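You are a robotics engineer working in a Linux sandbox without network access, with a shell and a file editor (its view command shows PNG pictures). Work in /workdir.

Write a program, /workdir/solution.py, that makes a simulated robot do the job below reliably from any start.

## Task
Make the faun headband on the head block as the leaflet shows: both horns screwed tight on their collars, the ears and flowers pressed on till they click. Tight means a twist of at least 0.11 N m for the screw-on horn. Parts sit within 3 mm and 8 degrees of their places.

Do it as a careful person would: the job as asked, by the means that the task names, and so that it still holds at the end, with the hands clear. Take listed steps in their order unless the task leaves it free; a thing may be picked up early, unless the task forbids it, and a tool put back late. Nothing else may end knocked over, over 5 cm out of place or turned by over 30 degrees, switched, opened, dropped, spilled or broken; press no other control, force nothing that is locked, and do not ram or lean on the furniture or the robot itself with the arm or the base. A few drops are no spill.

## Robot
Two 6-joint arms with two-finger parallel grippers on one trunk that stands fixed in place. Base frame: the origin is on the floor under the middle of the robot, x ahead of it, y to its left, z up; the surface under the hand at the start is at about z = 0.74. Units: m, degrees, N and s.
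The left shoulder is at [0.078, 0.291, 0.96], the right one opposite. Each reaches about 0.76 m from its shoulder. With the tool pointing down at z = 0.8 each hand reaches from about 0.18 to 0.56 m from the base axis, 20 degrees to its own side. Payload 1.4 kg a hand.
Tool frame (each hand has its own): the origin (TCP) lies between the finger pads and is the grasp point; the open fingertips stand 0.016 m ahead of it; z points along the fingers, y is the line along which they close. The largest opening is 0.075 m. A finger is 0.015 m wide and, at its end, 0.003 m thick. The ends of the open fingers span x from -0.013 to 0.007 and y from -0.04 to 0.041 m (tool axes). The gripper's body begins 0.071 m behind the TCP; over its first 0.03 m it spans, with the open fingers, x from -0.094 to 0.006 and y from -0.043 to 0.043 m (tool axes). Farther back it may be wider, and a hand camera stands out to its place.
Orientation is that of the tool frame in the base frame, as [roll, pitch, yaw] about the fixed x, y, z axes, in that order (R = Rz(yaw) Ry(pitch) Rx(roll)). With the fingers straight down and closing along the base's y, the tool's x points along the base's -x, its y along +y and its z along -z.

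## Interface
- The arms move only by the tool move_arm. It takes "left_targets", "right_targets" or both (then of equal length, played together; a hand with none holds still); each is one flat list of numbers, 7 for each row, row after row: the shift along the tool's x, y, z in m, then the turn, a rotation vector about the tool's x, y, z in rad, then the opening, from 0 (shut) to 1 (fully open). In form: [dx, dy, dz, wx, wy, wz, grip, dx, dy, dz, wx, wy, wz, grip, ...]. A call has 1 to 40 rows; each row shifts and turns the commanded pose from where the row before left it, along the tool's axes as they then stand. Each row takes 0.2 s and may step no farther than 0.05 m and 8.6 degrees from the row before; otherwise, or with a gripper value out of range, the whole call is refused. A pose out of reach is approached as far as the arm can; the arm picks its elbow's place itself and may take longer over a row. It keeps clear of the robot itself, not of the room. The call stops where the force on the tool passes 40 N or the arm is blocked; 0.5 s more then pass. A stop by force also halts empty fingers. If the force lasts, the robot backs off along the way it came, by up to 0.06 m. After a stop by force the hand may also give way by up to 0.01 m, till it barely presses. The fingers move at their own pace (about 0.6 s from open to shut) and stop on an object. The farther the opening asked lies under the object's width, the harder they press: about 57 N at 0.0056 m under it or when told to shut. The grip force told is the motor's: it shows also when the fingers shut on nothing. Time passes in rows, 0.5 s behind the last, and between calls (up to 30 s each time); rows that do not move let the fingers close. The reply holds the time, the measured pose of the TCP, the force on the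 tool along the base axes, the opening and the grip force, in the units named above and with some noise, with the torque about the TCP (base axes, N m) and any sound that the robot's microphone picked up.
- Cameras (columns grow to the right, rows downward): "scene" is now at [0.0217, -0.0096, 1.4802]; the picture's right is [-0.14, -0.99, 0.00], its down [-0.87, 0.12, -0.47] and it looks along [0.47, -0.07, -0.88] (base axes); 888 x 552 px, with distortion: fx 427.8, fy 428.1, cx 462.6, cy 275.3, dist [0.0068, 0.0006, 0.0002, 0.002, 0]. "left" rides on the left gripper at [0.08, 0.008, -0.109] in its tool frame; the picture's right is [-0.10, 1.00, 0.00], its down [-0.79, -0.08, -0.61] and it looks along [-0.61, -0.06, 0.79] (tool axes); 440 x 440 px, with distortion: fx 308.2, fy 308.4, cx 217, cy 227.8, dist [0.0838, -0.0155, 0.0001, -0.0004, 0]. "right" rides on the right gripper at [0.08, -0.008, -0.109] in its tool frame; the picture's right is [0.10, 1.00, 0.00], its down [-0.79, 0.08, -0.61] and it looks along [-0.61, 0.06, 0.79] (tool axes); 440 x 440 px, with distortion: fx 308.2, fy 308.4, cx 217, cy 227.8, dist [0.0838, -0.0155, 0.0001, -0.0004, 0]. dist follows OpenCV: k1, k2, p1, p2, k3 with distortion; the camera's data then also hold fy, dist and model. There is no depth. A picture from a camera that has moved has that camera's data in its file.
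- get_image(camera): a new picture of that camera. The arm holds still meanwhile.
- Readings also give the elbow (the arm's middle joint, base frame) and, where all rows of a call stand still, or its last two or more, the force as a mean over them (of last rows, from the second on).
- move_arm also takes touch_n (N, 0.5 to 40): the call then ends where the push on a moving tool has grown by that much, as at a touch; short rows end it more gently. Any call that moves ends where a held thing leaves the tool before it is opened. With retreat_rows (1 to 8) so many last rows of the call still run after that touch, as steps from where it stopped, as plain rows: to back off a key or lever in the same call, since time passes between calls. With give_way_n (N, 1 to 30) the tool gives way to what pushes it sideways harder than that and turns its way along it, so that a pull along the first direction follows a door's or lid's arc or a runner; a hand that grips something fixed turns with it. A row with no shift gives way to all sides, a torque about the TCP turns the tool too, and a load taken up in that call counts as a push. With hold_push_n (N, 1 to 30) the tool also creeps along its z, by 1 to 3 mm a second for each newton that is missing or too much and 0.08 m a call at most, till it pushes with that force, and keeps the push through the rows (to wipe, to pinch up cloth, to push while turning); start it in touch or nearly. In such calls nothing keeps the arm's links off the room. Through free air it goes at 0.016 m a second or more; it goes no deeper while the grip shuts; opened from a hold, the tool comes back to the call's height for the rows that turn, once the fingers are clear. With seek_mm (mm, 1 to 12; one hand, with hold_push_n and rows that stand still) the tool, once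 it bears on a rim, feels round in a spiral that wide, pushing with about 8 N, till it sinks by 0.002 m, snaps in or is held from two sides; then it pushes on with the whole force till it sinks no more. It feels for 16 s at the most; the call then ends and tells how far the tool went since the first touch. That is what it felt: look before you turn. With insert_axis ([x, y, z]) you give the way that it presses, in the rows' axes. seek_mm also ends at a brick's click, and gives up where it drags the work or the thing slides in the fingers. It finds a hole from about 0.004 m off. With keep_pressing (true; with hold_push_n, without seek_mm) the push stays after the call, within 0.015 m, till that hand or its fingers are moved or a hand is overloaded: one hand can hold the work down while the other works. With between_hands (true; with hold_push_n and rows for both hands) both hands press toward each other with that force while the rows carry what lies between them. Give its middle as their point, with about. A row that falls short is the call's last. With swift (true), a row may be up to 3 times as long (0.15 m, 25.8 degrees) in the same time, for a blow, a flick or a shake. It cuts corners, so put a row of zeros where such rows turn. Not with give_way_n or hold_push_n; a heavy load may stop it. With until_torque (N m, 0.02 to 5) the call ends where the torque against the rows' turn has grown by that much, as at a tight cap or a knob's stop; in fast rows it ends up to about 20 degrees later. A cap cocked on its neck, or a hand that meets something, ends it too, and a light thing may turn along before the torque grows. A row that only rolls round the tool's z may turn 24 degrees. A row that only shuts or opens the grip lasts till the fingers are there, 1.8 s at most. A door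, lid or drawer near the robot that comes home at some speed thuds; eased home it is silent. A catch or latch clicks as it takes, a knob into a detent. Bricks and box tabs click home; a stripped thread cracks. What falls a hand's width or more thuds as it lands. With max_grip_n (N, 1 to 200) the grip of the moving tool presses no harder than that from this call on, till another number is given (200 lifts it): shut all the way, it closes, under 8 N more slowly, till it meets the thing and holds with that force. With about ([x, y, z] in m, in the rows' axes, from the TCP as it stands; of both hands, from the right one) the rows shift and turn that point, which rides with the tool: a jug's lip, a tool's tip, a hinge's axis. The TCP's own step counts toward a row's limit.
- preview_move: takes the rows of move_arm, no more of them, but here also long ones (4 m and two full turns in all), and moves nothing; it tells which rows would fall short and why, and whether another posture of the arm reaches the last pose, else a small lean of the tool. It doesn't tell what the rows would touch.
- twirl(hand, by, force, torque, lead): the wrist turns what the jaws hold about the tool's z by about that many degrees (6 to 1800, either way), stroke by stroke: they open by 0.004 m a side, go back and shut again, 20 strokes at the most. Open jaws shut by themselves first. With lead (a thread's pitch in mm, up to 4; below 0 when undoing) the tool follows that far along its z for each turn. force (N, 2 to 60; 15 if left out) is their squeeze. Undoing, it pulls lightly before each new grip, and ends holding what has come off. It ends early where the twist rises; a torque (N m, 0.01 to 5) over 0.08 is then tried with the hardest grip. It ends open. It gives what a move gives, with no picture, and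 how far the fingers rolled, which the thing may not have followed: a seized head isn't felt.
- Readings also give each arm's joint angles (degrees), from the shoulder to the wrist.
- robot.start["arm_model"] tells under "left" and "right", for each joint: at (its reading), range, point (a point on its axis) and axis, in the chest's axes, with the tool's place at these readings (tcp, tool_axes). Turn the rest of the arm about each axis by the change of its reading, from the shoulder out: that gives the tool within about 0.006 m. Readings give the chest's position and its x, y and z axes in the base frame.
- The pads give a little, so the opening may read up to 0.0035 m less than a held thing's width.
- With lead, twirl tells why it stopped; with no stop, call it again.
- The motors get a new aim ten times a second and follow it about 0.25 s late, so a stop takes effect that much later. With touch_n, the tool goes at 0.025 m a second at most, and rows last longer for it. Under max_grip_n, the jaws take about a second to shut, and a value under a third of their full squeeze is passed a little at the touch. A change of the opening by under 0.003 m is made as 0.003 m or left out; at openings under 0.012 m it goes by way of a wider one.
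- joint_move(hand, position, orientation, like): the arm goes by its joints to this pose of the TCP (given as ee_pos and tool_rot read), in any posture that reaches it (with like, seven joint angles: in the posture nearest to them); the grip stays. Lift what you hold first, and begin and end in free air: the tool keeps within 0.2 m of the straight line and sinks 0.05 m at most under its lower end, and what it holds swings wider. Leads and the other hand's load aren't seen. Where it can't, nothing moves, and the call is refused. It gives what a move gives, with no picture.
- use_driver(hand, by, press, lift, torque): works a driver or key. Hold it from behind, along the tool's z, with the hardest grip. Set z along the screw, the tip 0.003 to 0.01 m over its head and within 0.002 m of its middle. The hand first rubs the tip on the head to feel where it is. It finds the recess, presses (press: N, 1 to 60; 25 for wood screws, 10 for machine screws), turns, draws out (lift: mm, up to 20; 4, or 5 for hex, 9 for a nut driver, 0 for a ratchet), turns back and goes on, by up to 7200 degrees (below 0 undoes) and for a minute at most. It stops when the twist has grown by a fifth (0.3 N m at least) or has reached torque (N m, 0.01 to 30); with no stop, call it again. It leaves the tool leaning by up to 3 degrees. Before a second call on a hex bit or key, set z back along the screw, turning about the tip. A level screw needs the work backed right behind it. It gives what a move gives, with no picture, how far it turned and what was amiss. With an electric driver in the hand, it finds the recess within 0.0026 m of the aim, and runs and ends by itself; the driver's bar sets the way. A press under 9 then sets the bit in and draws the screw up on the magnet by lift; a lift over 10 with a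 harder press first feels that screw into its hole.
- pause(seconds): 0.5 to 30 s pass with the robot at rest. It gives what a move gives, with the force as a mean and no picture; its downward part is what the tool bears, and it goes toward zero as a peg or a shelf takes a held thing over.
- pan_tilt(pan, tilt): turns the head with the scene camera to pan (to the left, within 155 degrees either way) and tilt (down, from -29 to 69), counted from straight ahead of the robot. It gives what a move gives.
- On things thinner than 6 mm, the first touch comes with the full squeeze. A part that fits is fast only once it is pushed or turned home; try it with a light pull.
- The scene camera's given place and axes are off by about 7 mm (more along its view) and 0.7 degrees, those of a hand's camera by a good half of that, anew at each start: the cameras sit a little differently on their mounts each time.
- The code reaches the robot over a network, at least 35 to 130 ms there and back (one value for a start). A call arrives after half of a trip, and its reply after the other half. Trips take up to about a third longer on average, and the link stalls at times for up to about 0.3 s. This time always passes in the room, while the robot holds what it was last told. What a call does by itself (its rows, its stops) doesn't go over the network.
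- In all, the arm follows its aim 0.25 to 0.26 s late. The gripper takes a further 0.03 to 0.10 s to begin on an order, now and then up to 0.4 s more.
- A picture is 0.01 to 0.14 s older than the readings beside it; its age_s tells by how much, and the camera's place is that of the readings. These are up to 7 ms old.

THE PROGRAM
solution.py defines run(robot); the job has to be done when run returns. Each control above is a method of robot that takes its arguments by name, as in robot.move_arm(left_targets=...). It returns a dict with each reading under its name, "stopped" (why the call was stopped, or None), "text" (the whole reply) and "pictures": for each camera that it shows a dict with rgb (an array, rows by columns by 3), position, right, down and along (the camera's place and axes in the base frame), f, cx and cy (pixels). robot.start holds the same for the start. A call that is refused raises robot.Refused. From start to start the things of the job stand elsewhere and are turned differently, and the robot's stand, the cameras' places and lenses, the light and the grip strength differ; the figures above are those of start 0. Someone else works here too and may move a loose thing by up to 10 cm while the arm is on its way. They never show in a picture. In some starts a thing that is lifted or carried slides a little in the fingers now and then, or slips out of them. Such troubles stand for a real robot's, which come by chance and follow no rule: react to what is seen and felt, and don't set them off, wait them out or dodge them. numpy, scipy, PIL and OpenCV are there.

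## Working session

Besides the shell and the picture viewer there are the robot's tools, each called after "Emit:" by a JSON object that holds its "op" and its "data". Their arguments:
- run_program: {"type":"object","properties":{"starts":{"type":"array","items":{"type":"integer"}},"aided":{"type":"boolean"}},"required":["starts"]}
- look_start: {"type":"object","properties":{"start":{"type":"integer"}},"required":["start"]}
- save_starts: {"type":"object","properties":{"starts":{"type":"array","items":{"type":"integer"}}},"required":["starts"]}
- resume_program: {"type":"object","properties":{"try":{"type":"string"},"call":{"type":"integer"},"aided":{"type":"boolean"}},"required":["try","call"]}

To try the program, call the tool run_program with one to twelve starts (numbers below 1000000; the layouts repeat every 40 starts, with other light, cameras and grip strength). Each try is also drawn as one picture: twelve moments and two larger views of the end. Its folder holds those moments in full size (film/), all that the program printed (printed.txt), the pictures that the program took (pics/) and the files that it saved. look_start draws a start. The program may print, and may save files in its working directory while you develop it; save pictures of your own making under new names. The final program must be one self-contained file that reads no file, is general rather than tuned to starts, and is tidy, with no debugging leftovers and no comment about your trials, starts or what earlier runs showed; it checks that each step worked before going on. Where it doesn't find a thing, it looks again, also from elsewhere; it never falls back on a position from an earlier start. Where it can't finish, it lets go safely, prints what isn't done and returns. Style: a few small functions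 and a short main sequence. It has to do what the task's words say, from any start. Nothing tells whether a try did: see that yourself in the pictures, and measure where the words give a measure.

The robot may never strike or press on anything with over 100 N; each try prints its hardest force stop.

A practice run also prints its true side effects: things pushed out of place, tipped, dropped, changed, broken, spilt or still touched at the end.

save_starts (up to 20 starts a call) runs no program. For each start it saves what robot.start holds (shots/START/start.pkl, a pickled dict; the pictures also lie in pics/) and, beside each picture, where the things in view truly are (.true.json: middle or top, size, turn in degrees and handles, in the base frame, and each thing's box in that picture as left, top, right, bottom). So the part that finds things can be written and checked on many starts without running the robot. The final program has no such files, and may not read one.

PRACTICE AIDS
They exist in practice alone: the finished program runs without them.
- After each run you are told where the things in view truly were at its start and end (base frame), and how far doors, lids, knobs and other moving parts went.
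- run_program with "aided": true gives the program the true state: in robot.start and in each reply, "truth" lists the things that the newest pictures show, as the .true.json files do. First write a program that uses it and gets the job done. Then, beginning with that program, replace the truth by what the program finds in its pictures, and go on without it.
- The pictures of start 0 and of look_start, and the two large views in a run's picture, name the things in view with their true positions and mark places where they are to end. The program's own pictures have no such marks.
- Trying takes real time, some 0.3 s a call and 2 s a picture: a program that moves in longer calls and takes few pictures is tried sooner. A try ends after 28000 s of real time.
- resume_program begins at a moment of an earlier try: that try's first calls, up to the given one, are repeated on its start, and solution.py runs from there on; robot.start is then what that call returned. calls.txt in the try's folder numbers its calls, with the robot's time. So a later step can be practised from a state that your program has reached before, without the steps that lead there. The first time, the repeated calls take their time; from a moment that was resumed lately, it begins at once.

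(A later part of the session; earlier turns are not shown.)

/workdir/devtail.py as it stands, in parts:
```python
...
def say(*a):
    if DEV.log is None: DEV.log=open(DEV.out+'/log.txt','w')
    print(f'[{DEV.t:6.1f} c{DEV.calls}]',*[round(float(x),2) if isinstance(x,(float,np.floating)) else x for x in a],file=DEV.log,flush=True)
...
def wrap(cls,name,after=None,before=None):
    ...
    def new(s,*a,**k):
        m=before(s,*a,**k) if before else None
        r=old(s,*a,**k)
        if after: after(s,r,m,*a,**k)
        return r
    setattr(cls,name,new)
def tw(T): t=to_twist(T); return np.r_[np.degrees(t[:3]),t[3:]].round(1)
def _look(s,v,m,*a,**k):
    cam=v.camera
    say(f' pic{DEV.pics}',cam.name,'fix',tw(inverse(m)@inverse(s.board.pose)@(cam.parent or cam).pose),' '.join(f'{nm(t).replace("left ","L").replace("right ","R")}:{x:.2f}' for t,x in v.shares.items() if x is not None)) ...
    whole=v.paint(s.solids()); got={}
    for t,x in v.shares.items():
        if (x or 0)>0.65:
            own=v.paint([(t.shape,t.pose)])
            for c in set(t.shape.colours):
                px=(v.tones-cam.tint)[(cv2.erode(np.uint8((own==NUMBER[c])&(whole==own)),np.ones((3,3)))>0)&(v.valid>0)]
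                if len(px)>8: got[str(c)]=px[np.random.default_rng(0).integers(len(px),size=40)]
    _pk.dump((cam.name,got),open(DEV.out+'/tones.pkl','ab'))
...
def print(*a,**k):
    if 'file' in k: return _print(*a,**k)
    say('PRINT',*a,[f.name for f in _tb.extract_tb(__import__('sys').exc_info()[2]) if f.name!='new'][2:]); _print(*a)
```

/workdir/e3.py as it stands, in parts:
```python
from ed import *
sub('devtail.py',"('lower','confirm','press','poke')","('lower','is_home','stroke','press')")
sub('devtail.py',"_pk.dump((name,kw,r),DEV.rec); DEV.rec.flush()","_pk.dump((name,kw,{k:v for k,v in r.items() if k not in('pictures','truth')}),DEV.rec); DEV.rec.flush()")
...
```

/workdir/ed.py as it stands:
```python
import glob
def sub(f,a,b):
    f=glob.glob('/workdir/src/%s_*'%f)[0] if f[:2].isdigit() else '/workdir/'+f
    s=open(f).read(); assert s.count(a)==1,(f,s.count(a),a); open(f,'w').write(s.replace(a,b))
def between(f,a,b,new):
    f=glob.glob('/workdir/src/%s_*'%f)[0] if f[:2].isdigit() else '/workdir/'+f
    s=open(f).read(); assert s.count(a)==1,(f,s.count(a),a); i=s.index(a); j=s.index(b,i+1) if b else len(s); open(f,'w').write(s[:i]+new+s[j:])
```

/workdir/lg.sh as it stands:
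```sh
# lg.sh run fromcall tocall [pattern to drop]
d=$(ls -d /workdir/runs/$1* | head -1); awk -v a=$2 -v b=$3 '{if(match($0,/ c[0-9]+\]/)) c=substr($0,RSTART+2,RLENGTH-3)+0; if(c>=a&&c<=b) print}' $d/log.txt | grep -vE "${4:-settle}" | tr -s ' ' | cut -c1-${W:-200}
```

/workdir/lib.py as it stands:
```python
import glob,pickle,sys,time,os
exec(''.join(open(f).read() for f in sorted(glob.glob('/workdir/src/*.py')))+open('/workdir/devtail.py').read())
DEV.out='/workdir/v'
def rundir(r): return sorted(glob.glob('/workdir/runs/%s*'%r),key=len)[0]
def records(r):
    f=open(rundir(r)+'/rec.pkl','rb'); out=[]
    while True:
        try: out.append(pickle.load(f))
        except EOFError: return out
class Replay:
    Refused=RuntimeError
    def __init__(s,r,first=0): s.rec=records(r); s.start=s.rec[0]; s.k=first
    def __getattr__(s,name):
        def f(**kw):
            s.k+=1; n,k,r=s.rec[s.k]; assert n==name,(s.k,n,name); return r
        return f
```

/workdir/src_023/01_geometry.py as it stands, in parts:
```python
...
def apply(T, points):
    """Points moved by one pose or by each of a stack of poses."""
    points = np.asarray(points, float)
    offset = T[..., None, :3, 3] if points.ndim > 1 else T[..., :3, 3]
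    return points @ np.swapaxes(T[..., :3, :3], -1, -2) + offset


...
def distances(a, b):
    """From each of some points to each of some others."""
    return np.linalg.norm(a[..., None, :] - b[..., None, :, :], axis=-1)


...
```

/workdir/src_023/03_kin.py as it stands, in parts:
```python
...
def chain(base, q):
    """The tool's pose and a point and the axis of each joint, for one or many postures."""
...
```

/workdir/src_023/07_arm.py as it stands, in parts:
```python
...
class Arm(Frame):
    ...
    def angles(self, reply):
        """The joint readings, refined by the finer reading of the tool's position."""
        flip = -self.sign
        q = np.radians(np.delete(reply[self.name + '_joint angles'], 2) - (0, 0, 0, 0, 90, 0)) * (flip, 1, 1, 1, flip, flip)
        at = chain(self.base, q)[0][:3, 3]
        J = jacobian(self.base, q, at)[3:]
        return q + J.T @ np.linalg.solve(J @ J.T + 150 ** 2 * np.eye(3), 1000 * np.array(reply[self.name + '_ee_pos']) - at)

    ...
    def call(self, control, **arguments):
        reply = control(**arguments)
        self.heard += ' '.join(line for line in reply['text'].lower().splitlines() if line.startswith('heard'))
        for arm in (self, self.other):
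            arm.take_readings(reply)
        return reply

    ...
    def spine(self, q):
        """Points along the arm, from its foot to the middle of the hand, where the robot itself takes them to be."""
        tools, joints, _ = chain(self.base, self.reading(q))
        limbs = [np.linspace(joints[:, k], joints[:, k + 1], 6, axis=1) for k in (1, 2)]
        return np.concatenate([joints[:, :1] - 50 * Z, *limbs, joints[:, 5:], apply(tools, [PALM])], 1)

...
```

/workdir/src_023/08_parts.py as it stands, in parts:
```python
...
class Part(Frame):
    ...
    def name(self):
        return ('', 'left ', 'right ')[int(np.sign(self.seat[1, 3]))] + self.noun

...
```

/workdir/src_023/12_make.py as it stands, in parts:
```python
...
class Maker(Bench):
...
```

Emit:
{"op": "run_program", "data": {"starts": [0,1,2,3,4,5,6,7,9,10,11,13], "aided": true}}

```text
start 0: the program ran to its end; ended at 2476 s after 1012 calls; force stops 0; side effects: none; picture: runs/023_start0/film.png
truly, at the start (base frame, m): vine headband middle [0.535, 0.23, 0.815], turned -90.0 degrees; moss collar middle [0.467, -0.432, 0.754], turned -49.0 degrees; moss collar middle [0.584, -0.186, 0.754], turned -167.0 degrees; screw-on horn middle [0.615, 0.139, 0.762], turned 90.0 degrees; left faun ear middle [0.346, 0.256, 0.753], turned 151.0 degrees; screw-on horn middle [0.447, -0.282, 0.761], turned 36.0 degrees; right faun ear middle [0.531, -0.239, 0.754], turned 13.0 degrees; red rose middle [0.461, -0.344, 0.761], turned -28.0 degrees; white daisy middle [0.413, 0.412, 0.752], turned -103.0 degrees; white daisy middle [0.331, 0.13, 0.752], turned -147.0 degrees; pink rose middle [0.453, 0.158, 0.761], turned 65.0 degrees; pink rose middle [0.377, -0.192, 0.761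], turned -17.0 degrees; yellow sunflower middle [0.459, 0.292, 0.761], turned -85.0 degrees; head block middle [0.48, -0.025, 0.824], turned -90.0 degrees; dial thermometer middle [0.588, -0.555, 0.801], turned -90.0 degrees; headband board middle [0.48, -0.025, 0.754], turned -90.0 degrees
truly, at the end (base frame, m): vine headband middle [0.461, -0.026, 0.855], turned -90.0 degrees; moss collar middle [0.48, -0.067, 0.907], turned -67.0 degrees; moss collar middle [0.48, 0.015, 0.907], turned -96.0 degrees; screw-on horn middle [0.475, -0.068, 0.955], turned 105.0 degrees; left faun ear middle [0.5, 0.236, 0.754], turned 31.0 degrees; screw-on horn middle [0.517, -0.381, 0.761], turned -58.0 degrees; right faun ear middle [0.501, -0.287, 0.754], turned -56.0 degrees; red rose middle [0.521, -0.201, 0.76], turned 174.0 degrees; white daisy middle [0.477, 0.114, 0.76], turned -33.0 degrees; white daisy middle [0.425, -0.273, 0.762], turned -14.0 degrees; pink rose middle [0.409, 0.292, 0.762], turned 75.0 degrees; pink rose middle [0.5, -0.161, 0.76], turned 176.0 degrees; yellow sunflower middle [0.425, 0.169, 0.76], turned -176.0 degrees; dial thermometer middle [0.588, -0.555, 0.801], turned -90.0 degrees; filling funnel middle [0.588, -0.65, 0.808], turned -90.0 degrees
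FAILED KeyError(np.str_('none'))
FAILED KeyError(np.str_('none'))
FAILED Trouble('the left ear could not be fitted')
FAILED KeyError(np.str_('none'))
FAILED KeyError(np.str_('none'))
FAILED KeyError(np.str_('none'))
FAILED KeyError(np.str_('none'))
right daisy: the right arm fell short
FAILED ValueError('min() iterable argument is empty')
FAILED KeyError(np.str_('none'))
FAILED KeyError(np.str_('none'))
v.valid>0)]
                                                    ~~~~~~^^^
KeyError: np.str_('none')

start 1: the program ran to its end; ended at 1608 s after 627 calls; force stops 0; side effects: none; picture: runs/023_start1/film.png
truly, at the start (base frame, m): vine headband middle [0.52, 0.309, 0.811], turned 124.0 degrees; moss collar middle [0.434, -0.358, 0.754], turned 94.0 degrees; moss collar middle [0.354, -0.381, 0.754], turned 110.0 degrees; screw-on horn middle [0.519, 0.123, 0.76], turned 75.0 degrees; left faun ear middle [0.356, 0.167, 0.754], turned 98.0 degrees; screw-on horn middle [0.262, -0.231, 0.761], turned -155.0 degrees; right faun ear middle [0.509, -0.247, 0.753], turned -111.0 degrees; red rose middle [0.508, 0.004, 0.761], turned 41.0 degrees; white daisy middle [0.455, 0.17, 0.761], turned 101.0 degrees; white daisy middle [0.253, -0.301, 0.761], turned -24.0 degrees; pink rose middle [0.346, 0.27, 0.761], turned 9.0 degrees; pink rose middle [0.234, -0.124, 0.752], turned -129.0 degrees; yellow sunflower middle [0.385, 0.337, 0.761], turned -152.0 degrees; head block middle [0.38, -0.025, 0.824], turned -90.0 degrees; headband board middle [0.38, -0.025, 0.754], turned -90.0 degrees; headband leaflet middle [0.656, -0.019, 0.873], turned -89.0 degrees
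truly, at the end (base frame, m): vine headband middle [0.36, -0.025, 0.855], turned -90.0 degrees; moss collar middle [0.38, 0.015, 0.907], turned -175.0 degrees; moss collar middle [0.379, -0.067, 0.907], turned 123.0 degrees; screw-on horn middle [0.374, -0.067, 0.955], turned 92.0 degrees; left faun ear middle [0.402, 0.235, 0.754], turned -137.0 degrees; screw-on horn middle [0.422, -0.223, 0.761], turned 29.0 degrees; right faun ear middle [0.362, 0.134, 0.754], turned 57.0 degrees; red rose middle [0.384, 0.296, 0.76], turned 31.0 degrees; white daisy middle [0.338, 0.26, 0.76], turned 15.0 degrees; white daisy middle [0.338, 0.17, 0.76], turned 73.0 degrees; pink rose middle [0.422, 0.109, 0.76], turned 145.0 degrees; pink rose middle [0.393, -0.166, 0.76], turned 16.0 degrees; yellow sunflower middle [0.341, 0.214, 0.762], turned -178.0 degrees; dial thermometer middle [0.488, -0.555, 0.801], turned -90.0 degrees; filling funnel middle [0.488, -0.65, 0.808], turned -90.0 degrees
FAILED KeyError(np.str_('none'))
FAILED KeyError(np.str_('none'))
FAILED KeyError(np.str_('none'))
FAILED KeyError(np.str_('none'))
FAILED KeyError(np.str_('none'))
FAILED KeyError(np.str_('none'))
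FAILED KeyError(np.str_('none'))
FAILED KeyError(np.str_('none'))
FAILED KeyError(np.str_('none'))
FAILED KeyError(np.str_('none'))
v.valid>0)]
                                                    ~~~~~~^^^
KeyError: np.str_('none')

start 2: the program ran to its end; ended at 1862 s after 751 calls; force stops 0; side effects: none; picture: runs/023_start2/film.png
truly, at the start (base frame, m): vine headband middle [0.564, 0.419, 0.811], turned -143.0 degrees; moss collar middle [0.4, -0.343, 0.754], turned -96.0 degrees; moss collar middle [0.598, -0.101, 0.754], turned 73.0 degrees; screw-on horn middle [0.574, -0.249, 0.761], turned -119.0 degrees; left faun ear middle [0.574, 0.229, 0.754], turned -31.0 degrees; screw-on horn middle [0.363, -0.149, 0.761], turned 126.0 degrees; right faun ear middle [0.493, -0.127, 0.754], turned -166.0 degrees; red rose middle [0.606, -0.014, 0.761], turned -179.0 degrees; white daisy middle [0.354, 0.083, 0.761], turned -134.0 degrees; white daisy middle [0.626, -0.27, 0.752], turned -81.0 degrees; pink rose middle [0.382, -0.047, 0.761], turned -68.0 degrees; pink rose middle [0.494, -0.226, 0.761], turned 149.0 degrees; yellow sunflower middle [0.469, 0.275, 0.761], turned -70.0 degrees; head block middle [0.48, 0.075, 0.824], turned -90.0 degrees; headband board middle [0.48, 0.075, 0.754], turned -90.0 degrees; dial thermometer middle [0.588, -0.455, 0.801], turned -90.0 degrees
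truly, at the end (base frame, m): vine headband middle [0.461, 0.074, 0.855], turned -90.0 degrees; moss collar middle [0.481, 0.033, 0.907], turned 37.0 degrees; moss collar middle [0.48, 0.115, 0.907], turned 95.0 degrees; screw-on horn middle [0.435, -0.223, 0.761], turned 38.0 degrees; left faun ear middle [0.479, -0.305, 0.756], turned 27.0 degrees; screw-on horn middle [0.475, 0.116, 0.955], turned 88.0 degrees; right faun ear middle [0.523, -0.127, 0.754], turned -31.0 degrees; red rose middle [0.505, -0.188, 0.76], turned -147.0 degrees; white daisy middle [0.426, -0.105, 0.76], turned 83.0 degrees; white daisy middle [0.626, -0.27, 0.752], turned -81.0 degrees; pink rose middle [0.436, 0.218, 0.76], turned -49.0 degrees; pink rose middle [0.431, -0.158, 0.76], turned 96.0 degrees; yellow sunflower middle [0.471, -0.208, 0.763], turned -173.0 degrees; dial thermometer middle [0.588, -0.455, 0.801], turned -90.0 degrees; filling funnel middle [0.588, -0.55, 0.808], turned -90.0 degrees
right collar: it does not go onto its pin
FAILED KeyError(np.str_('none'))
right horn: the right arm was stopped: stopped in row 7 (right hand): the held thing left the tool; the commanded pose is now the measured one
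FAILED KeyError(np.str_('none'))
FAILED KeyError(np.str_('none'))
FAILED KeyError(np.str_('none'))
FAILED KeyError(np.str_('none'))
FAILED KeyError(np.str_('none'))
FAILED KeyError(np.str_('none'))
right daisy: it is not where it was
FAILED KeyError(np.str_('none'))
FAILED KeyError(np.str_('none'))
FAILED KeyError(np.str_('none'))
v.valid>0)]
                                                    ~~~~~~^^^
KeyError: np.str_('none')

start 3: the program ran to its end; ended at 1838 s after 770 calls; force stops 0; side effects: none; picture: runs/023_start3/film.png
truly, at the start (base frame, m): vine headband middle [0.506, 0.32, 0.815], turned 58.0 degrees; moss collar middle [0.532, -0.194, 0.754], turned 77.0 degrees; moss collar middle [0.441, -0.319, 0.745], turned 78.0 degrees; screw-on horn middle [0.615, -0.048, 0.762], turned 90.0 degrees; left faun ear middle [0.419, 0.565, 0.75], turned 43.0 degrees; screw-on horn middle [0.466, -0.218, 0.761], turned -126.0 degrees; right faun ear middle [0.444, -0.017, 0.756], turned -150.0 degrees; red rose middle [0.5, -0.282, 0.761], turned 41.0 degrees; white daisy middle [0.331, 0.449, 0.752], turned -35.0 degrees; white daisy middle [0.351, 0.183, 0.761], turned 139.0 degrees; pink rose middle [0.608, -0.192, 0.761], turned 104.0 degrees; yellow sunflower middle [0.337, 0.05, 0.752], turned -54.0 degrees; filling funnel middle [0.588, -0.5, 0.808], turned -90.0 degrees; head block middle [0.48, 0.125, 0.824], turned -90.0 degrees; headband board middle [0.48, 0.125, 0.754], turned -90.0 degrees; cup rack middle [0.7, -0.47, 0.783], turned -90.0 degrees
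truly, at the end (base frame, m): vine headband middle [0.461, 0.125, 0.855], turned -90.0 degrees; moss collar middle [0.48, 0.167, 0.907], turned 65.0 degrees; moss collar middle [0.479, 0.084, 0.907], turned 93.0 degrees; screw-on horn middle [0.475, 0.165, 0.955], turned 100.0 degrees; left faun ear middle [0.521, -0.074, 0.754], turned 148.0 degrees; screw-on horn middle [0.514, -0.214, 0.761], turned -154.0 degrees; right faun ear middle [0.487, -0.132, 0.754], turned 143.0 degrees; red rose middle [0.462, -0.155, 0.76], turned -5.0 degrees; white daisy middle [0.503, 0.3, 0.76], turned 97.0 degrees; white daisy middle [0.416, -0.116, 0.76], turned -7.0 degrees; pink rose middle [0.604, 0.127, 0.761], turned 11.0 degrees; pink rose middle [0.521, 0.263, 0.76], turned -175.0 degrees; yellow sunflower middle [0.435, -0.216, 0.762], turned -3.0 degrees; filling funnel middle [0.588, -0.5, 0.808], turned -90.0 degrees
left horn: it does not go onto its pin
FAILED KeyError(np.str_('none'))
FAILED KeyError(np.str_('none'))
FAILED KeyError(np.str_('none'))
FAILED KeyError(np.str_('none'))
FAILED KeyError(np.str_('none'))
FAILED KeyError(np.str_('none'))
FAILED KeyError(np.str_('none'))
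FAILED KeyError(np.str_('none'))
FAILED KeyError(np.str_('none'))
FAILED KeyError(np.str_('none'))
v.valid>0)]
                                                    ~~~~~~^^^
KeyError: np.str_('none')

start 4: the program ran to its end; ended at 1397 s after 583 calls; force stops 0; side effects: none; picture: runs/023_start4/film.png
truly, at the start (base frame, m): vine headband middle [0.537, 0.414, 0.815], turned -38.0 degrees; moss collar middle [0.606, 0.133, 0.754], turned 43.0 degrees; moss collar middle [0.496, -0.25, 0.754], turned -110.0 degrees; screw-on horn middle [0.361, -0.194, 0.761], turned -166.0 degrees; left faun ear middle [0.542, 0.2, 0.754], turned 16.0 degrees; screw-on horn middle [0.623, -0.162, 0.76], turned 60.0 degrees; right faun ear middle [0.423, -0.085, 0.754], turned 65.0 degrees; red rose middle [0.346, -0.136, 0.761], turned 29.0 degrees; white daisy middle [0.332, 0.044, 0.751], turned -31.0 degrees; white daisy middle [0.347, -0.316, 0.761], turned 29.0 degrees; pink rose middle [0.61, 0.016, 0.761], turned -70.0 degrees; pink rose middle [0.331, -0.06, 0.752], turned 119.0 degrees; yellow sunflower middle [0.286, 0.131, 0.752], turned 80.0 degrees; head block middle [0.48, 0.075, 0.824], turned -90.0 degrees; headband board middle [0.48, 0.075, 0.754], turned -90.0 degrees
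truly, at the end (base frame, m): vine headband middle [0.461, 0.075, 0.855], turned -90.0 degrees; moss collar middle [0.481, 0.033, 0.907], turned 29.0 degrees; moss collar middle [0.481, 0.116, 0.907], turned -135.0 degrees; screw-on horn middle [0.506, -0.282, 0.761], turned 82.0 degrees; left faun ear middle [0.457, 0.215, 0.754], turned 65.0 degrees; screw-on horn middle [0.477, 0.037, 0.955], turned 46.0 degrees; right faun ear middle [0.521, -0.124, 0.754], turned -29.0 degrees; red rose middle [0.499, 0.271, 0.76], turned -171.0 degrees; white daisy middle [0.332, 0.044, 0.751], turned -31.0 degrees; white daisy middle [0.414, -0.203, 0.76], turned -123.0 degrees; pink rose middle [0.419, -0.145, 0.76], turned 156.0 degrees; pink rose middle [0.514, 0.214, 0.76], turned -82.0 degrees; yellow sunflower middle [0.303, 0.107, 0.752], turned -23.0 degrees; dial thermometer middle [0.588, -0.455, 0.801], turned -90.0 degrees; filling funnel middle [0.588, -0.55, 0.808], turned -90.0 degrees
FAILED KeyError(np.str_('none'))
FAILED KeyError(np.str_('none'))
FAILED KeyError(np.str_('none'))
FAILED KeyError(np.str_('none'))
FAILED KeyError(np.str_('none'))
FAILED KeyError(np.str_('none'))
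FAILED KeyError(np.str_('none'))
right daisy: it is not where it was
FAILED KeyError(np.str_('none'))
sunflower: the fingers missed it
sunflower: it is not where it was
FAILED KeyError(np.str_('none'))
FAILED KeyError(np.str_('none'))
v.valid>0)]
                                                    ~~~~~~^^^
KeyError: np.str_('none')

start 5: the program ran to its end; ended at 2256 s after 1067 calls; force stops 0; side effects: none; picture: runs/023_start5/film.png
truly, at the start (base frame, m): vine headband middle [0.414, 0.408, 0.811], turned -16.0 degrees; moss collar middle [0.214, 0.002, 0.754], turned 158.0 degrees; moss collar middle [0.454, 0.061, 0.754], turned 116.0 degrees; screw-on horn middle [0.301, 0.288, 0.761], turned -26.0 degrees; left faun ear middle [0.207, 0.295, 0.753], turned 113.0 degrees; screw-on horn middle [0.365, -0.251, 0.761], turned -1.0 degrees; right faun ear middle [0.427, -0.034, 0.754], turned -45.0 degrees; red rose middle [0.201, -0.317, 0.752], turned -89.0 degrees; white daisy middle [0.346, 0.509, 0.761], turned -88.0 degrees; white daisy middle [0.409, -0.185, 0.761], turned -174.0 degrees; pink rose middle [0.182, 0.459, 0.752], turned -144.0 degrees; pink rose middle [0.279, 0.009, 0.761], turned 60.0 degrees; yellow sunflower middle [0.199, 0.568, 0.752], turned 78.0 degrees; dial thermometer middle [0.438, -0.405, 0.801], turned -90.0 degrees; filling funnel middle [0.438, -0.5, 0.808], turned -90.0 degrees; cup rack middle [0.55, -0.47, 0.783], turned -90.0 degrees
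truly, at the end (base frame, m): vine headband middle [0.307, 0.126, 0.855], turned -90.0 degrees; moss collar middle [0.324, 0.084, 0.908], turned -66.0 degrees; moss collar middle [0.324, 0.167, 0.908], turned 128.0 degrees; screw-on horn middle [0.317, 0.163, 0.955], turned 135.0 degrees; left faun ear middle [0.349, -0.134, 0.754], turned 111.0 degrees; screw-on horn middle [0.346, -0.233, 0.761], turned -166.0 degrees; right faun ear middle [0.347, -0.057, 0.754], turned 6.0 degrees; red rose middle [0.266, -0.157, 0.761], turned -148.0 degrees; white daisy middle [0.374, -0.018, 0.76], turned 40.0 degrees; white daisy middle [0.291, -0.215, 0.76], turned 157.0 degrees; pink rose middle [0.374, 0.264, 0.762], turned -175.0 degrees; pink rose middle [0.307, -0.172, 0.76], turned -141.0 degrees; yellow sunflower middle [0.322, 0.276, 0.763], turned -19.0 degrees; filling funnel middle [0.438, -0.5, 0.808], turned -90.0 degrees; dial thermometer middle [0.438, -0.405, 0.801], turned -90.0 degrees; brown pellet cup middle [0.435, -0.62, 0.779], turned -90.0 degrees
FAILED KeyError(np.str_('none'))
FAILED KeyError(np.str_('none'))
left ear: the left arm finds no clear way
left ear: the left arm finds no clear way
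FAILED KeyError(np.str_('none'))
FAILED KeyError(np.str_('none'))
FAILED KeyError(np.str_('none'))
FAILED KeyError(np.str_('none'))
FAILED KeyError(np.str_('none'))
FAILED KeyError(np.str_('none'))
sunflower: it does not go onto its pin
sunflower: it does not go onto its pin
sunflower: it does not go onto its pin
FAILED KeyError(np.str_('none'))
FAILED KeyError(np.str_('none'))
v.valid>0)]
                                                    ~~~~~~^^^
KeyError: np.str_('none')

start 6: the program ran to its end; ended at 1325 s after 548 calls; force stops 0; side effects: none; picture: runs/023_start6/film.png
truly, at the start (base frame, m): vine headband middle [0.435, 0.23, 0.815], turned -90.0 degrees; moss collar middle [0.239, -0.232, 0.752], turned 94.0 degrees; moss collar middle [0.524, -0.301, 0.751], turned 154.0 degrees; screw-on horn middle [0.229, -0.129, 0.752], turned -130.0 degrees; left faun ear middle [0.233, 0.072, 0.751], turned -177.0 degrees; screw-on horn middle [0.247, -0.326, 0.761], turned -91.0 degrees; right faun ear middle [0.326, -0.439, 0.753], turned 115.0 degrees; red rose middle [0.25, -0.431, 0.761], turned 6.0 degrees; white daisy middle [0.501, 0.312, 0.761], turned 60.0 degrees; white daisy middle [0.397, -0.14, 0.761], turned 158.0 degrees; pink rose middle [0.257, 0.406, 0.752], turned 161.0 degrees; pink rose middle [0.445, -0.386, 0.761], turned -11.0 degrees; yellow sunflower middle [0.26, -0.007, 0.761], turned -68.0 degrees; head block middle [0.38, -0.025, 0.824], turned -90.0 degrees; headband board middle [0.38, -0.025, 0.754], turned -90.0 degrees; dial thermometer middle [0.488, -0.555, 0.801], turned -90.0 degrees
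truly, at the end (base frame, m): vine headband middle [0.36, -0.024, 0.855], turned -90.0 degrees; moss collar middle [0.38, 0.016, 0.907], turned -90.0 degrees; moss collar middle [0.379, -0.065, 0.907], turned -126.0 degrees; screw-on horn middle [0.375, 0.018, 0.955], turned 71.0 degrees; left faun ear middle [0.38, -0.305, 0.754], turned 106.0 degrees; screw-on horn middle [0.426, -0.23, 0.761], turned -163.0 degrees; right faun ear middle [0.361, 0.231, 0.754], turned 73.0 degrees; red rose middle [0.405, -0.148, 0.76], turned 57.0 degrees; white daisy middle [0.501, 0.312, 0.761], turned 60.0 degrees; white daisy middle [0.336, 0.01, 0.909], turned -35.0 degrees; pink rose middle [0.413, 0.111, 0.76], turned 132.0 degrees; pink rose middle [0.307, -0.161, 0.76], turned -9.0 degrees; yellow sunflower middle [0.422, 0.221, 0.76], turned -110.0 degrees; dial thermometer middle [0.488, -0.555, 0.801], turned -90.0 degrees; filling funnel middle [0.488, -0.65, 0.808], turned -90.0 degrees; brown pellet cup middle [0.485, -0.77, 0.779], turned -90.0 degrees
FAILED KeyError(np.str_('none'))
FAILED KeyError(np.str_('none'))
FAILED KeyError(np.str_('none'))
FAILED KeyError(np.str_('none'))
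FAILED KeyError(np.str_('none'))
FAILED KeyError(np.str_('none'))
FAILED KeyError(np.str_('none'))
FAILED KeyError(np.str_('none'))
FAILED KeyError(np.str_('none'))
FAILED KeyError(np.str_('none'))
v.valid>0)]
                                                    ~~~~~~^^^
KeyError: np.str_('none')

start 7: the program ran to its end; ended at 1525 s after 566 calls; force stops 0; side effects: none; picture: runs/023_start7/film.png
truly, at the start (base frame, m): vine headband middle [0.435, 0.368, 0.815], turned -146.0 degrees; moss collar middle [0.607, -0.181, 0.754], turned 61.0 degrees; moss collar middle [0.33, -0.094, 0.75], turned 2.0 degrees; screw-on horn middle [0.505, -0.043, 0.761], turned 101.0 degrees; left faun ear middle [0.329, 0.236, 0.75], turned 81.0 degrees; screw-on horn middle [0.507, -0.192, 0.761], turned -168.0 degrees; right faun ear middle [0.384, -0.175, 0.754], turned -177.0 degrees; red rose middle [0.465, -0.242, 0.761], turned 6.0 degrees; white daisy middle [0.353, 0.512, 0.761], turned -168.0 degrees; white daisy middle [0.348, -0.024, 0.761], turned 144.0 degrees; pink rose middle [0.606, 0.255, 0.761], turned -21.0 degrees; pink rose middle [0.45, -0.03, 0.761], turned -96.0 degrees; yellow sunflower middle [0.527, 0.506, 0.761], turned 124.0 degrees; filling funnel middle [0.588, -0.5, 0.808], turned -90.0 degrees; head block middle [0.48, 0.125, 0.824], turned -90.0 degrees; cup rack middle [0.7, -0.47, 0.783], turned -90.0 degrees
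truly, at the end (base frame, m): vine headband middle [0.461, 0.125, 0.855], turned -90.0 degrees; moss collar middle [0.481, 0.085, 0.907], turned 151.0 degrees; moss collar middle [0.48, 0.166, 0.907], turned 86.0 degrees; screw-on horn middle [0.475, 0.166, 0.955], turned 90.0 degrees; left faun ear middle [0.533, -0.074, 0.754], turned 132.0 degrees; screw-on horn middle [0.522, -0.216, 0.761], turned -45.0 degrees; right faun ear middle [0.46, -0.156, 0.754], turned -75.0 degrees; red rose middle [0.438, -0.229, 0.76], turned -167.0 degrees; white daisy middle [0.427, -0.062, 0.76], turned 11.0 degrees; white daisy middle [0.443, 0.259, 0.76], turned -85.0 degrees; pink rose middle [0.526, 0.261, 0.76], turned 111.0 degrees; pink rose middle [0.419, -0.115, 0.76], turned 135.0 degrees; yellow sunflower middle [0.518, -0.135, 0.763], turned -140.0 degrees; filling funnel middle [0.588, -0.5, 0.808], turned -90.0 degrees
left horn: the right arm was stopped: stopped in row 6 (right hand): the held thing left the tool; the commanded pose is now the measured one
FAILED KeyError(np.str_('none'))
FAILED KeyError(np.str_('none'))
FAILED KeyError(np.str_('none'))
FAILED KeyError(np.str_('none'))
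FAILED KeyError(np.str_('none'))
FAILED KeyError(np.str_('none'))
FAILED KeyError(np.str_('none'))
FAILED KeyError(np.str_('none'))
FAILED KeyError(np.str_('none'))
FAILED KeyError(np.str_('none'))
v.valid>0)]
                                                    ~~~~~~^^^
KeyError: np.str_('none')

start 9: the program ran to its end; ended at 1493 s after 575 calls; force stops 0; side effects: none; picture: runs/023_start9/film.png
truly, at the start (base frame, m): vine headband middle [0.485, 0.395, 0.815], turned -25.0 degrees; moss collar middle [0.28, -0.072, 0.75], turned -122.0 degrees; screw-on horn middle [0.471, -0.215, 0.761], turned 178.0 degrees; left faun ear middle [0.413, 0.514, 0.754], turned -169.0 degrees; screw-on horn middle [0.478, 0.003, 0.761], turned -53.0 degrees; right faun ear middle [0.396, -0.095, 0.756], turned 79.0 degrees; red rose middle [0.296, -0.236, 0.761], turned 130.0 degrees; white daisy middle [0.288, 0.56, 0.752], turned 179.0 degrees; white daisy middle [0.398, -0.181, 0.761], turned 105.0 degrees; pink rose middle [0.534, 0.271, 0.761], turned 159.0 degrees; pink rose middle [0.657, -0.178, 0.751], turned 108.0 degrees; yellow sunflower middle [0.413, 0.28, 0.761], turned -147.0 degrees; head block middle [0.43, 0.125, 0.824], turned -90.0 degrees; headband board middle [0.43, 0.125, 0.754], turned -90.0 degrees
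truly, at the end (base frame, m): vine headband middle [0.411, 0.125, 0.855], turned -90.0 degrees; moss collar middle [0.43, 0.165, 0.907], turned -36.0 degrees; moss collar middle [0.43, 0.083, 0.907], turned 153.0 degrees; screw-on horn middle [0.467, -0.173, 0.761], turned -159.0 degrees; left faun ear middle [0.47, -0.074, 0.754], turned 130.0 degrees; screw-on horn middle [0.425, 0.166, 0.955], turned 85.0 degrees; right faun ear middle [0.39, -0.135, 0.754], turned -65.0 degrees; red rose middle [0.393, 0.268, 0.76], turned -100.0 degrees; white daisy middle [0.458, 0.308, 0.763], turned 175.0 degrees; white daisy middle [0.409, -0.194, 0.76], turned -78.0 degrees; pink rose middle [0.455, 0.259, 0.76], turned -8.0 degrees; pink rose middle [0.395, -0.239, 0.76], turned 61.0 degrees; yellow sunflower middle [0.374, -0.055, 0.763], turned -152.0 degrees; filling funnel middle [0.538, -0.5, 0.808], turned -90.0 degrees; dial thermometer middle [0.538, -0.405, 0.801], turned -90.0 degrees; brown pellet cup middle [0.535, -0.62, 0.779], turned -90.0 degrees
FAILED KeyError(np.str_('none'))
FAILED KeyError(np.str_('none'))
FAILED KeyError(np.str_('none'))
FAILED KeyError(np.str_('none'))
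FAILED KeyError(np.str_('none'))
FAILED KeyError(np.str_('none'))
FAILED KeyError(np.str_('none'))
FAILED KeyError(np.str_('none'))
FAILED KeyError(np.str_('none'))
FAILED KeyError(np.str_('none'))
v.valid>0)]
                                                    ~~~~~~^^^
KeyError: np.str_('none')

start 10: the program ran to its end; ended at 1495 s after 580 calls; force stops 0; side effects: none; picture: runs/023_start10/film.png
truly, at the start (base frame, m): vine headband middle [0.485, 0.23, 0.815], turned -90.0 degrees; moss collar middle [0.282, 0.121, 0.75], turned 58.0 degrees; moss collar middle [0.395, -0.219, 0.754], turned 68.0 degrees; screw-on horn middle [0.47, -0.408, 0.761], turned 87.0 degrees; left faun ear middle [0.4, 0.127, 0.754], turned -121.0 degrees; screw-on horn middle [0.485, -0.188, 0.761], turned -66.0 degrees; right faun ear middle [0.307, -0.302, 0.754], turned -48.0 degrees; white daisy middle [0.399, 0.295, 0.761], turned 35.0 degrees; white daisy middle [0.297, -0.082, 0.761], turned 117.0 degrees; pink rose middle [0.297, 0.322, 0.761], turned 19.0 degrees; pink rose middle [0.303, -0.397, 0.761], turned -17.0 degrees; yellow sunflower middle [0.375, 0.379, 0.761], turned 41.0 degrees; head block middle [0.43, -0.025, 0.824], turned -90.0 degrees; headband board middle [0.43, -0.025, 0.754], turned -90.0 degrees
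truly, at the end (base frame, m): vine headband middle [0.411, -0.025, 0.855], turned -90.0 degrees; moss collar middle [0.43, 0.016, 0.907], turned 145.0 degrees; moss collar middle [0.43, -0.067, 0.907], turned 13.0 degrees; screw-on horn middle [0.471, -0.366, 0.761], turned -170.0 degrees; left faun ear middle [0.447, 0.234, 0.754], turned 176.0 degrees; screw-on horn middle [0.435, 0.019, 0.954], turned -54.0 degrees; right faun ear middle [0.451, 0.354, 0.754], turned -76.0 degrees; red rose middle [0.449, 0.193, 0.761], turned 99.0 degrees; white daisy middle [0.394, 0.254, 0.76], turned -24.0 degrees; white daisy middle [0.355, 0.274, 0.76], turned 49.0 degrees; pink rose middle [0.452, 0.097, 0.76], turned 64.0 degrees; pink rose middle [0.448, -0.165, 0.76], turned -2.0 degrees; yellow sunflower middle [0.408, 0.3, 0.762], turned -169.0 degrees; dial thermometer middle [0.538, -0.555, 0.801], turned -90.0 degrees; filling funnel middle [0.538, -0.65, 0.808], turned -90.0 degrees
FAILED KeyError(np.str_('none'))
FAILED KeyError(np.str_('none'))
FAILED KeyError(np.str_('none'))
FAILED KeyError(np.str_('none'))
FAILED KeyError(np.str_('none'))
FAILED KeyError(np.str_('none'))
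FAILED KeyError(np.str_('none'))
FAILED KeyError(np.str_('none'))
FAILED KeyError(np.str_('none'))
FAILED KeyError(np.str_('none'))
v.valid>0)]
                                                    ~~~~~~^^^
KeyError: np.str_('none')

start 11: the program ran to its end; ended at 1309 s after 493 calls; force stops 0; side effects: none; picture: runs/023_start11/film.png
truly, at the start (base frame, m): vine headband middle [0.348, 0.359, 0.811], turned -168.0 degrees; moss collar middle [0.37, 0.1, 0.754], turned -105.0 degrees; moss collar middle [0.298, -0.163, 0.754], turned 70.0 degrees; screw-on horn middle [0.555, -0.137, 0.761], turned 48.0 degrees; left faun ear middle [0.552, 0.185, 0.754], turned -81.0 degrees; screw-on horn middle [0.271, -0.321, 0.755], turned -146.0 degrees; right faun ear middle [0.516, -0.323, 0.754], turned 38.0 degrees; red rose middle [0.3, 0.0, 0.761], turned 127.0 degrees; white daisy middle [0.301, 0.069, 0.761], turned -138.0 degrees; white daisy middle [0.456, -0.414, 0.761], turned -43.0 degrees; pink rose middle [0.55, 0.064, 0.761], turned -37.0 degrees; pink rose middle [0.428, -0.36, 0.761], turned 121.0 degrees; yellow sunflower middle [0.467, 0.272, 0.761], turned 50.0 degrees; head block middle [0.43, -0.025, 0.824], turned -90.0 degrees; headband board middle [0.43, -0.025, 0.754], turned -90.0 degrees
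truly, at the end (base frame, m): vine headband middle [0.41, -0.025, 0.855], turned -90.0 degrees; moss collar middle [0.43, 0.016, 0.907], turned -123.0 degrees; moss collar middle [0.43, -0.066, 0.907], turned 165.0 degrees; screw-on horn middle [0.425, 0.018, 0.955], turned 69.0 degrees; left faun ear middle [0.413, 0.215, 0.754], turned -123.0 degrees; screw-on horn middle [0.467, -0.226, 0.761], turned 137.0 degrees; right faun ear middle [0.429, 0.354, 0.754], turned -74.0 degrees; red rose middle [0.375, 0.253, 0.76], turned 96.0 degrees; white daisy middle [0.427, -0.204, 0.76], turned 160.0 degrees; white daisy middle [0.45, -0.165, 0.761], turned 111.0 degrees; pink rose middle [0.452, 0.131, 0.76], turned 95.0 degrees; pink rose middle [0.363, -0.182, 0.76], turned 134.0 degrees; yellow sunflower middle [0.459, 0.168, 0.76], turned 105.0 degrees; dial thermometer middle [0.538, -0.555, 0.801], turned -90.0 degrees; filling funnel middle [0.538, -0.65, 0.808], turned -90.0 degrees
left collar: it is not where it was
FAILED KeyError(np.str_('none'))
FAILED KeyError(np.str_('none'))
FAILED KeyError(np.str_('none'))
FAILED KeyError(np.str_('none'))
FAILED KeyError(np.str_('none'))
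FAILED KeyError(np.str_('none'))
FAILED KeyError(np.str_('none'))
FAILED KeyError(np.str_('none'))
FAILED KeyError(np.str_('none'))
FAILED KeyError(np.str_('none'))
v.valid>0)]
                                                    ~~~~~~^^^
KeyError: np.str_('none')

start 13: the program ran to its end; ended at 1497 s after 569 calls; force stops 0; side effects: none; picture: runs/023_start13/film.png
truly, at the start (base frame, m): vine headband middle [0.503, 0.428, 0.815], turned 156.0 degrees; moss collar middle [0.563, -0.189, 0.754], turned 82.0 degrees; moss collar middle [0.415, -0.16, 0.754], turned -13.0 degrees; screw-on horn middle [0.291, 0.001, 0.752], turned -41.0 degrees; left faun ear middle [0.334, 0.215, 0.751], turned 95.0 degrees; screw-on horn middle [0.333, -0.34, 0.756], turned 69.0 degrees; right faun ear middle [0.548, -0.314, 0.754], turned -102.0 degrees; red rose middle [0.332, -0.19, 0.751], turned 83.0 degrees; white daisy middle [0.627, 0.319, 0.752], turned -15.0 degrees; white daisy middle [0.331, 0.112, 0.752], turned -121.0 degrees; pink rose middle [0.452, 0.305, 0.761], turned -107.0 degrees; pink rose middle [0.456, -0.304, 0.761], turned 121.0 degrees; yellow sunflower middle [0.353, 0.36, 0.761], turned 86.0 degrees; dial thermometer middle [0.588, -0.505, 0.801], turned -90.0 degrees; head block middle [0.48, 0.025, 0.824], turned -90.0 degrees; headband board middle [0.48, 0.025, 0.754], turned -90.0 degrees
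truly, at the end (base frame, m): vine headband middle [0.461, 0.024, 0.855], turned -90.0 degrees; moss collar middle [0.481, -0.016, 0.907], turned 57.0 degrees; moss collar middle [0.48, 0.065, 0.907], turned -37.0 degrees; screw-on horn middle [0.476, 0.064, 0.955], turned 106.0 degrees; left faun ear middle [0.5, -0.233, 0.754], turned -93.0 degrees; screw-on horn middle [0.48, 0.244, 0.766], turned 145.0 degrees; right faun ear middle [0.478, 0.166, 0.756], turned 7.0 degrees; red rose middle [0.418, -0.121, 0.76], turned -42.0 degrees; white daisy middle [0.461, 0.314, 0.76], turned -89.0 degrees; white daisy middle [0.416, -0.157, 0.76], turned 64.0 degrees; pink rose middle [0.432, 0.184, 0.76], turned 90.0 degrees; pink rose middle [0.44, -0.231, 0.76], turned -24.0 degrees; yellow sunflower middle [0.48, -0.164, 0.76], turned -102.0 degrees; dial thermometer middle [0.588, -0.505, 0.801], turned -90.0 degrees; filling funnel middle [0.588, -0.6, 0.808], turned -90.0 degrees
FAILED KeyError(np.str_('none'))
FAILED KeyError(np.str_('none'))
FAILED KeyError(np.str_('none'))
FAILED KeyError(np.str_('none'))
FAILED KeyError(np.str_('none'))
FAILED KeyError(np.str_('none'))
FAILED KeyError(np.str_('none'))
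FAILED KeyError(np.str_('none'))
FAILED KeyError(np.str_('none'))
FAILED KeyError(np.str_('none'))
v.valid>0)]
                                                    ~~~~~~^^^
KeyError: np.str_('none')
```

```bash
cd /workdir && cat > e4.py <<'EOF'
from ed import *
sub('devtail.py',"for c in set(t.shape.colours):","for c in set(t.shape.colours)-{'none'}:")
sub('devtail.py',"""        m=before(s,*a,**k) if before else None
        r=old(s,*a,**k)
        if after: after(s,r,m,*a,**k)
""","""        m=before(s,*a,**k) if before else None
        r=old(s,*a,**k)
        try: after and after(s,r,m,*a,**k)
        except Exception as e: say('DEVERROR',name,repr(e))
""")
EOF
python e4.py; for s in 0 1 2 3 4 5 6 7 9 10 11 13; do echo -n "$s: "; grep -E "PRINT|TEXT" runs/023_start$s/log.txt | grep -v -E "KeyError|heard|faun" | sed -E "s/ +/ /g; s/hand out of reach, approached as far as the arm can//; s/TEXT move_arm//; s/the arm would meet//" | cut -c1-130 | head -7 | tr '\n' ';'; echo; done
```

```text
0: [1989.5 c818] PRINT FAILED Trouble('the left ear could not be fitted') [];[2262.5 c924]  None ['right : row 3 (row 3:  the other arm; short by 0.02 m and 3.0 degrees)'];[2288.2 c939]  None ['right : row 15 (row 15:  the other arm; short by 0.02 m and 5.0 degrees)'];[2289.0 c940] PRINT right daisy: the right arm fell short ['carry', 'set_on', 'lower', 'go'];[2292.1 c942]  None ['right : row 3 (row 3:  the other arm; short by 0.008 m and 0.0 degrees)'];[2298.4 c945] PRINT FAILED ValueError('min() iterable argument is empty') ['advance', 'carry', 'set_on', 'lower', 'peer'];[2403.8 c986]  None ['the left forearm leant on something, up to 19 N'];
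1: [ 225.6 c91]  None ['left : row 1 (row 1:  the other arm; short by 0.004 m and 1.0 degrees)'];[ 230.1 c95]  None ['left : row 1 (row 1:  the other arm; short by 0.004 m and 1.0 degrees)'];[ 231.7 c97]  None ['left : row 1 (row 1:  the other arm; short by 0.006 m and 1.0 degrees)'];
2: [ 396.7 c213] PRINT right collar: it does not go onto its pin ['carry', 'set_on', 'lower'];[ 830.6 c383]  stopped in row 7 (right hand): the held thing left the tool; the commanded pose is now the measured one ['stopped i;[ 831.4 c384] PRINT right horn: the right arm was stopped: stopped in row 7 (right hand): the held thing left the tool; the comman;[1676.6 c685] PRINT right daisy: it is not where it was ['inspect'];
3: [ 723.5 c348] PRINT left horn: it does not go onto its pin ['carry', 'set_on', 'lower'];[1369.8 c590]  None ['the right forearm leant on something, up to 5 N'];
4: [1244.8 c530] PRINT right daisy: it is not where it was ['inspect'];[1306.9 c549] PRINT sunflower: the fingers missed it ['grab', 'pinch'];[1324.4 c555] PRINT sunflower: it is not where it was ['inspect'];
5: [ 694.5 c306] PRINT left ear: the left arm finds no clear way ['carry', 'set_down', 'go', 'route'];[ 721.4 c307] PRINT left ear: the left arm finds no clear way ['carry', 'set_down', 'go', 'route'];[1390.6 c522]  None ['left : row 1 (row 1:  the other arm; short by 0.006 m and 2.0 degrees)'];[1394.0 c526]  None ['left : row 1 (row 1:  the other arm; short by 0.019 m and 3.0 degrees)'];[1395.7 c528]  None ['left : row 1 (row 1:  the other arm; short by 0.021 m and 3.0 degrees)'];[1397.4 c530]  None ['left : row 1 (row 1:  the other arm; short by 0.025 m and 3.0 degrees)'];[1399.1 c532]  None ['left : row 1 (row 1:  the other arm; short by 0.024 m and 4.0 degrees)'];
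6: [1113.3 c467]  None ['right : row 4 (row 4:  the other arm; short by 0.007 m and 1.0 degrees)'];[1114.8 c469]  None ['right : row 1 (row 1:  the other arm; short by 0.014 m and 2.0 degrees)'];[1116.5 c471]  None ['right : row 2 (row 2:  the other arm; short by 0.011 m and 1.0 degrees)'];[1118.0 c473]  None ['right : row 1 (row 1:  the other arm; short by 0.026 m and 3.0 degrees)'];[1119.6 c475]  None ['right : row 1 (row 1:  the other arm; short by 0.006 m and 1.0 degrees)'];[1121.1 c477]  None ['right : row 1 (row 1:  the other arm; short by 0.013 m and 1.0 degrees)'];[1122.6 c479]  None ['right : row 1 (row 1:  the other arm; short by 0.007 m and 1.0 degrees)'];
7: [ 459.9 c202]  stopped in row 6 (right hand): the held thing left the tool; the commanded pose is now the measured one ['stopped i;[ 460.7 c203] PRINT left horn: the right arm was stopped: stopped in row 6 (right hand): the held thing left the tool; the command;[ 934.7 c359]  None ['the right forearm leant on something, up to 6 N'];[ 935.7 c360]  None ['the right forearm leant on something, up to 5 N'];[ 937.8 c361]  None ['the right forearm leant on something, up to 4 N'];
9: 
10: 
11: [ 214.2 c94] PRINT left collar: it is not where it was ['inspect'];
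13: [1134.5 c437]  None ['the left forearm leant on something, up to 6 N'];[1135.6 c438]  None ['the left forearm leant on something, up to 5 N'];[1137.6 c439]  None ['the left forearm leant on something, up to 5 N'];
```

```bash
cd /workdir && cat > who.py <<'EOF'
# who.py run call...: postures of both arms after these calls
from lib import *
R=records(sys.argv[1]); b=Maker(Replay(sys.argv[1]))
for c in map(int,sys.argv[2:]):
    qs=[a.angles(R[c][2]) for a in b.arms]; sp=[a.spine(q[None])[0] for a,q in zip(b.arms,qs)]; D=distances(*sp)
    print(c,'spine',D.min().round(),np.unravel_index(D.argmin(),D.shape)[0],np.unravel_index(D.argmin(),D.shape)[1],end=' ')
    for a,q in zip(b.arms,qs):
        T,J,_=chain(a.base,q); print('|',a.name[0],np.degrees(q).round().astype(int),'tcp',T[:3,3].round().astype(int),'wr',J[3].round().astype(int),'cam',apply(T,(86,0,-120)).round().astype(int),end=' ')
    print()
EOF
python who.py 023_start0 924 939 985 986 | tr -s ' '; python who.py 023_start3 589 590| tr -s ' '; python who.py 023_start7 358 359 361| tr -s ' '; python who.py 023_start13 436 437 439| tr -s ' '; python who.py 023_start1 91 97| tr -s ' ';python who.py 023_start5 522 530| tr -s ' '; python who.py 023_start6 467 473| tr -s ' '; W=150 sh lg.sh 023_start7 350 362 "settle|   off| pic"; W=150 sh lg.sh 023_start13 430 440 "settle|   off| pic"
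```

```text
924 spine 153.0 5 13
| l [-19 62 52 66 0 -43] tcp [492 121 801] wr [ 534 139 1041] cam [415 87 922]
| r [ 67 32 100 10 15 -20] tcp [310 130 860] wr [ 212 51 1066] cam [251 2 906]

939 spine 178.0 6 14
| l [-19 62 52 66 0 -43] tcp [492 121 801] wr [ 534 139 1041] cam [415 87 922]
| r [ 61 1 112 -4 7 7] tcp [ 309 119 1070] wr [ 192 -61 1186] cam [ 221 10 1025]

589 spine 466.0 2 11
| l [54 -1 91 72 2 -2] tcp [ 237 531 1041] wr [ 213 511 1283] cam [ 167 436 1130]
| r [40 55 78 42 60 46] tcp [ 481 -115 800] wr [411 -7 986] cam [349 -50 801]

590 spine 600.0 0 0
| l [54 -1 91 72 2 -2] tcp [ 237 531 1041] wr [ 213 511 1283] cam [ 167 436 1130]
| r [-57 0 90 77 -1 -2] tcp [ 209 -531 1039] wr [ 204 -524 1283] cam [ 146 -441 1137]

91 spine 196.0 14 14
| l [-51 20 93 46 -38 -55] tcp [381 22 948] wr [ 287 22 1170] cam [240 -9 979]
| r [ 15 14 94 61 -45 -35] tcp [ 366 -115 987] wr [ 384 -214 1200] cam [ 321 -251 1021]

97 spine 196.0 14 14
| l [-51 20 93 46 -38 -55] tcp [382 23 948] wr [ 287 22 1169] cam [241 -8 978]
| r [ 15 14 94 61 -45 -35] tcp [ 366 -115 987] wr [ 384 -214 1200] cam [ 321 -251 1021]

522 spine 203.0 13 14
| l [-52 21 96 76 -28 69] tcp [335 136 957] wr [ 283 19 1150] cam [ 348 145 1104]
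| r [ 23 23 93 52 -60 -81] tcp [387 -31 958] wr [ 402 -157 1150] cam [ 434 -170 941]

530 spine 203.0 13 14
| l [-52 21 96 76 -28 69] tcp [335 136 957] wr [ 283 19 1150] cam [ 348 144 1103]
| r [ 23 23 93 52 -60 -81] tcp [387 -31 958] wr [ 402 -157 1150] cam [ 434 -170 941]

467 spine 187.0 14 14
| l [-10 19 104 61 63 94] tcp [369 114 941] wr [ 399 239 1129] cam [399 256 918]
| r [ 61 28 85 63 13 -91] tcp [326 18 923] wr [ 250 45 1149] cam [ 374 -14 1059]

473 spine 187.0 14 14
| l [-10 19 104 61 63 94] tcp [369 114 941] wr [ 399 239 1129] cam [399 256 918]
| r [ 61 28 85 63 13 -91] tcp [326 18 923] wr [ 251 45 1150] cam [ 374 -14 1059]

[ 897.2 c351] fingers right (0, 30) -> 20.4 29.5
[ 899.3 c353] GRABBED left ear right [ 0.2 -1.1 -0.1 0.4 2.3 -0.5]
[ 899.3 c353] PLAN left ear right w22 [-0.71 0.71 0.01] air | left w37 [ 0.26 -0.86 -0.45] seat 0
[ 920.1 c355] PRINT FAILED KeyError(np.str_('none')) ['advance', 'carry', 'check_hold', 'look', '_look']
[ 920.1 c355] ~~~~~~~~~~^^^^^^^^^^^^^^^^^^^^^^^^^^^^^^^^^^^^
 File "solution.py", line 1946, in new
 if after: after(s,r,m,*a,**k)
 ~~~~~^^^^^^^^^^^^^^
 File "solution.py", line 1958, in _look
 px=(v.tones-cam.tint)[(cv2.erode(np.uint8((own==NUMBER[c])&(whole==own)),np.ones((3,3)))>0)&(v.valid>0)]
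 ~~~~~~^^^
KeyError: np.str_('none')

[ 934.7 c359] TEXT move_arm None ['the right forearm leant on something, up to 6 N']
[ 935.7 c360] TEXT move_arm None ['the right forearm leant on something, up to 5 N']
[ 937.8 c361] TEXT move_arm None ['the right forearm leant on something, up to 4 N']
[1113.2 c431] GRABBED left pink rose left [ 1. -1.5 -0.6 1.6 0.7 -0.1]
[1113.2 c431] PLAN left pink rose left w27 [ 0.33 0.6 -0.73] seat -105
[1121.1 c433] PRINT FAILED KeyError(np.str_('none')) ['advance', 'carry', 'set_on', 'lower', 'check_hold', 'look', '_look']
[1121.1 c433] ~~~~~~~~~~^^^^^^^^^^^^^^^^^^^^^^^^^^^^^^^^^^^^
 File "solution.py", line 1946, in new
 if after: after(s,r,m,*a,**k)
 ~~~~~^^^^^^^^^^^^^^
 File "solution.py", line 1958, in _look
 px=(v.tones-cam.tint)[(cv2.erode(np.uint8((own==NUMBER[c])&(whole==own)),np.ones((3,3)))>0)&(v.valid>0)]
 ~~~~~~^^^
KeyError: np.str_('none')

[1134.5 c437] TEXT move_arm None ['the left forearm leant on something, up to 6 N']
[1135.6 c438] TEXT move_arm None ['the left forearm leant on something, up to 5 N']
[1137.6 c439] TEXT move_arm None ['the left forearm leant on something, up to 5 N']Traceback (most recent call last):
  File "/workdir/who.py", line 5, in <module>
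    qs=[a.angles(R[c][2]) for a in b.arms]; sp=[a.spine(q[None])[0] for a,q in zip(b.arms,qs)]; D=distances(*sp)
        ~~~~~~~~^^^^^^^^^
  File "<string>", line 794, in angles
KeyError: 'left_joint angles'
Traceback (most recent call last):
  File "/workdir/who.py", line 5, in <module>
    qs=[a.angles(R[c][2]) for a in b.arms]; sp=[a.spine(q[None])[0] for a,q in zip(b.arms,qs)]; D=distances(*sp)
        ~~~~~~~~^^^^^^^^^
  File "<string>", line 794, in angles
KeyError: 'left_joint angles'
Traceback (most recent call last):
  File "/workdir/who.py", line 5, in <module>
    qs=[a.angles(R[c][2]) for a in b.arms]; sp=[a.spine(q[None])[0] for a,q in zip(b.arms,qs)]; D=distances(*sp)
        ~~~~~~~~^^^^^^^^^
  File "<string>", line 794, in angles
KeyError: 'left_joint angles'
```

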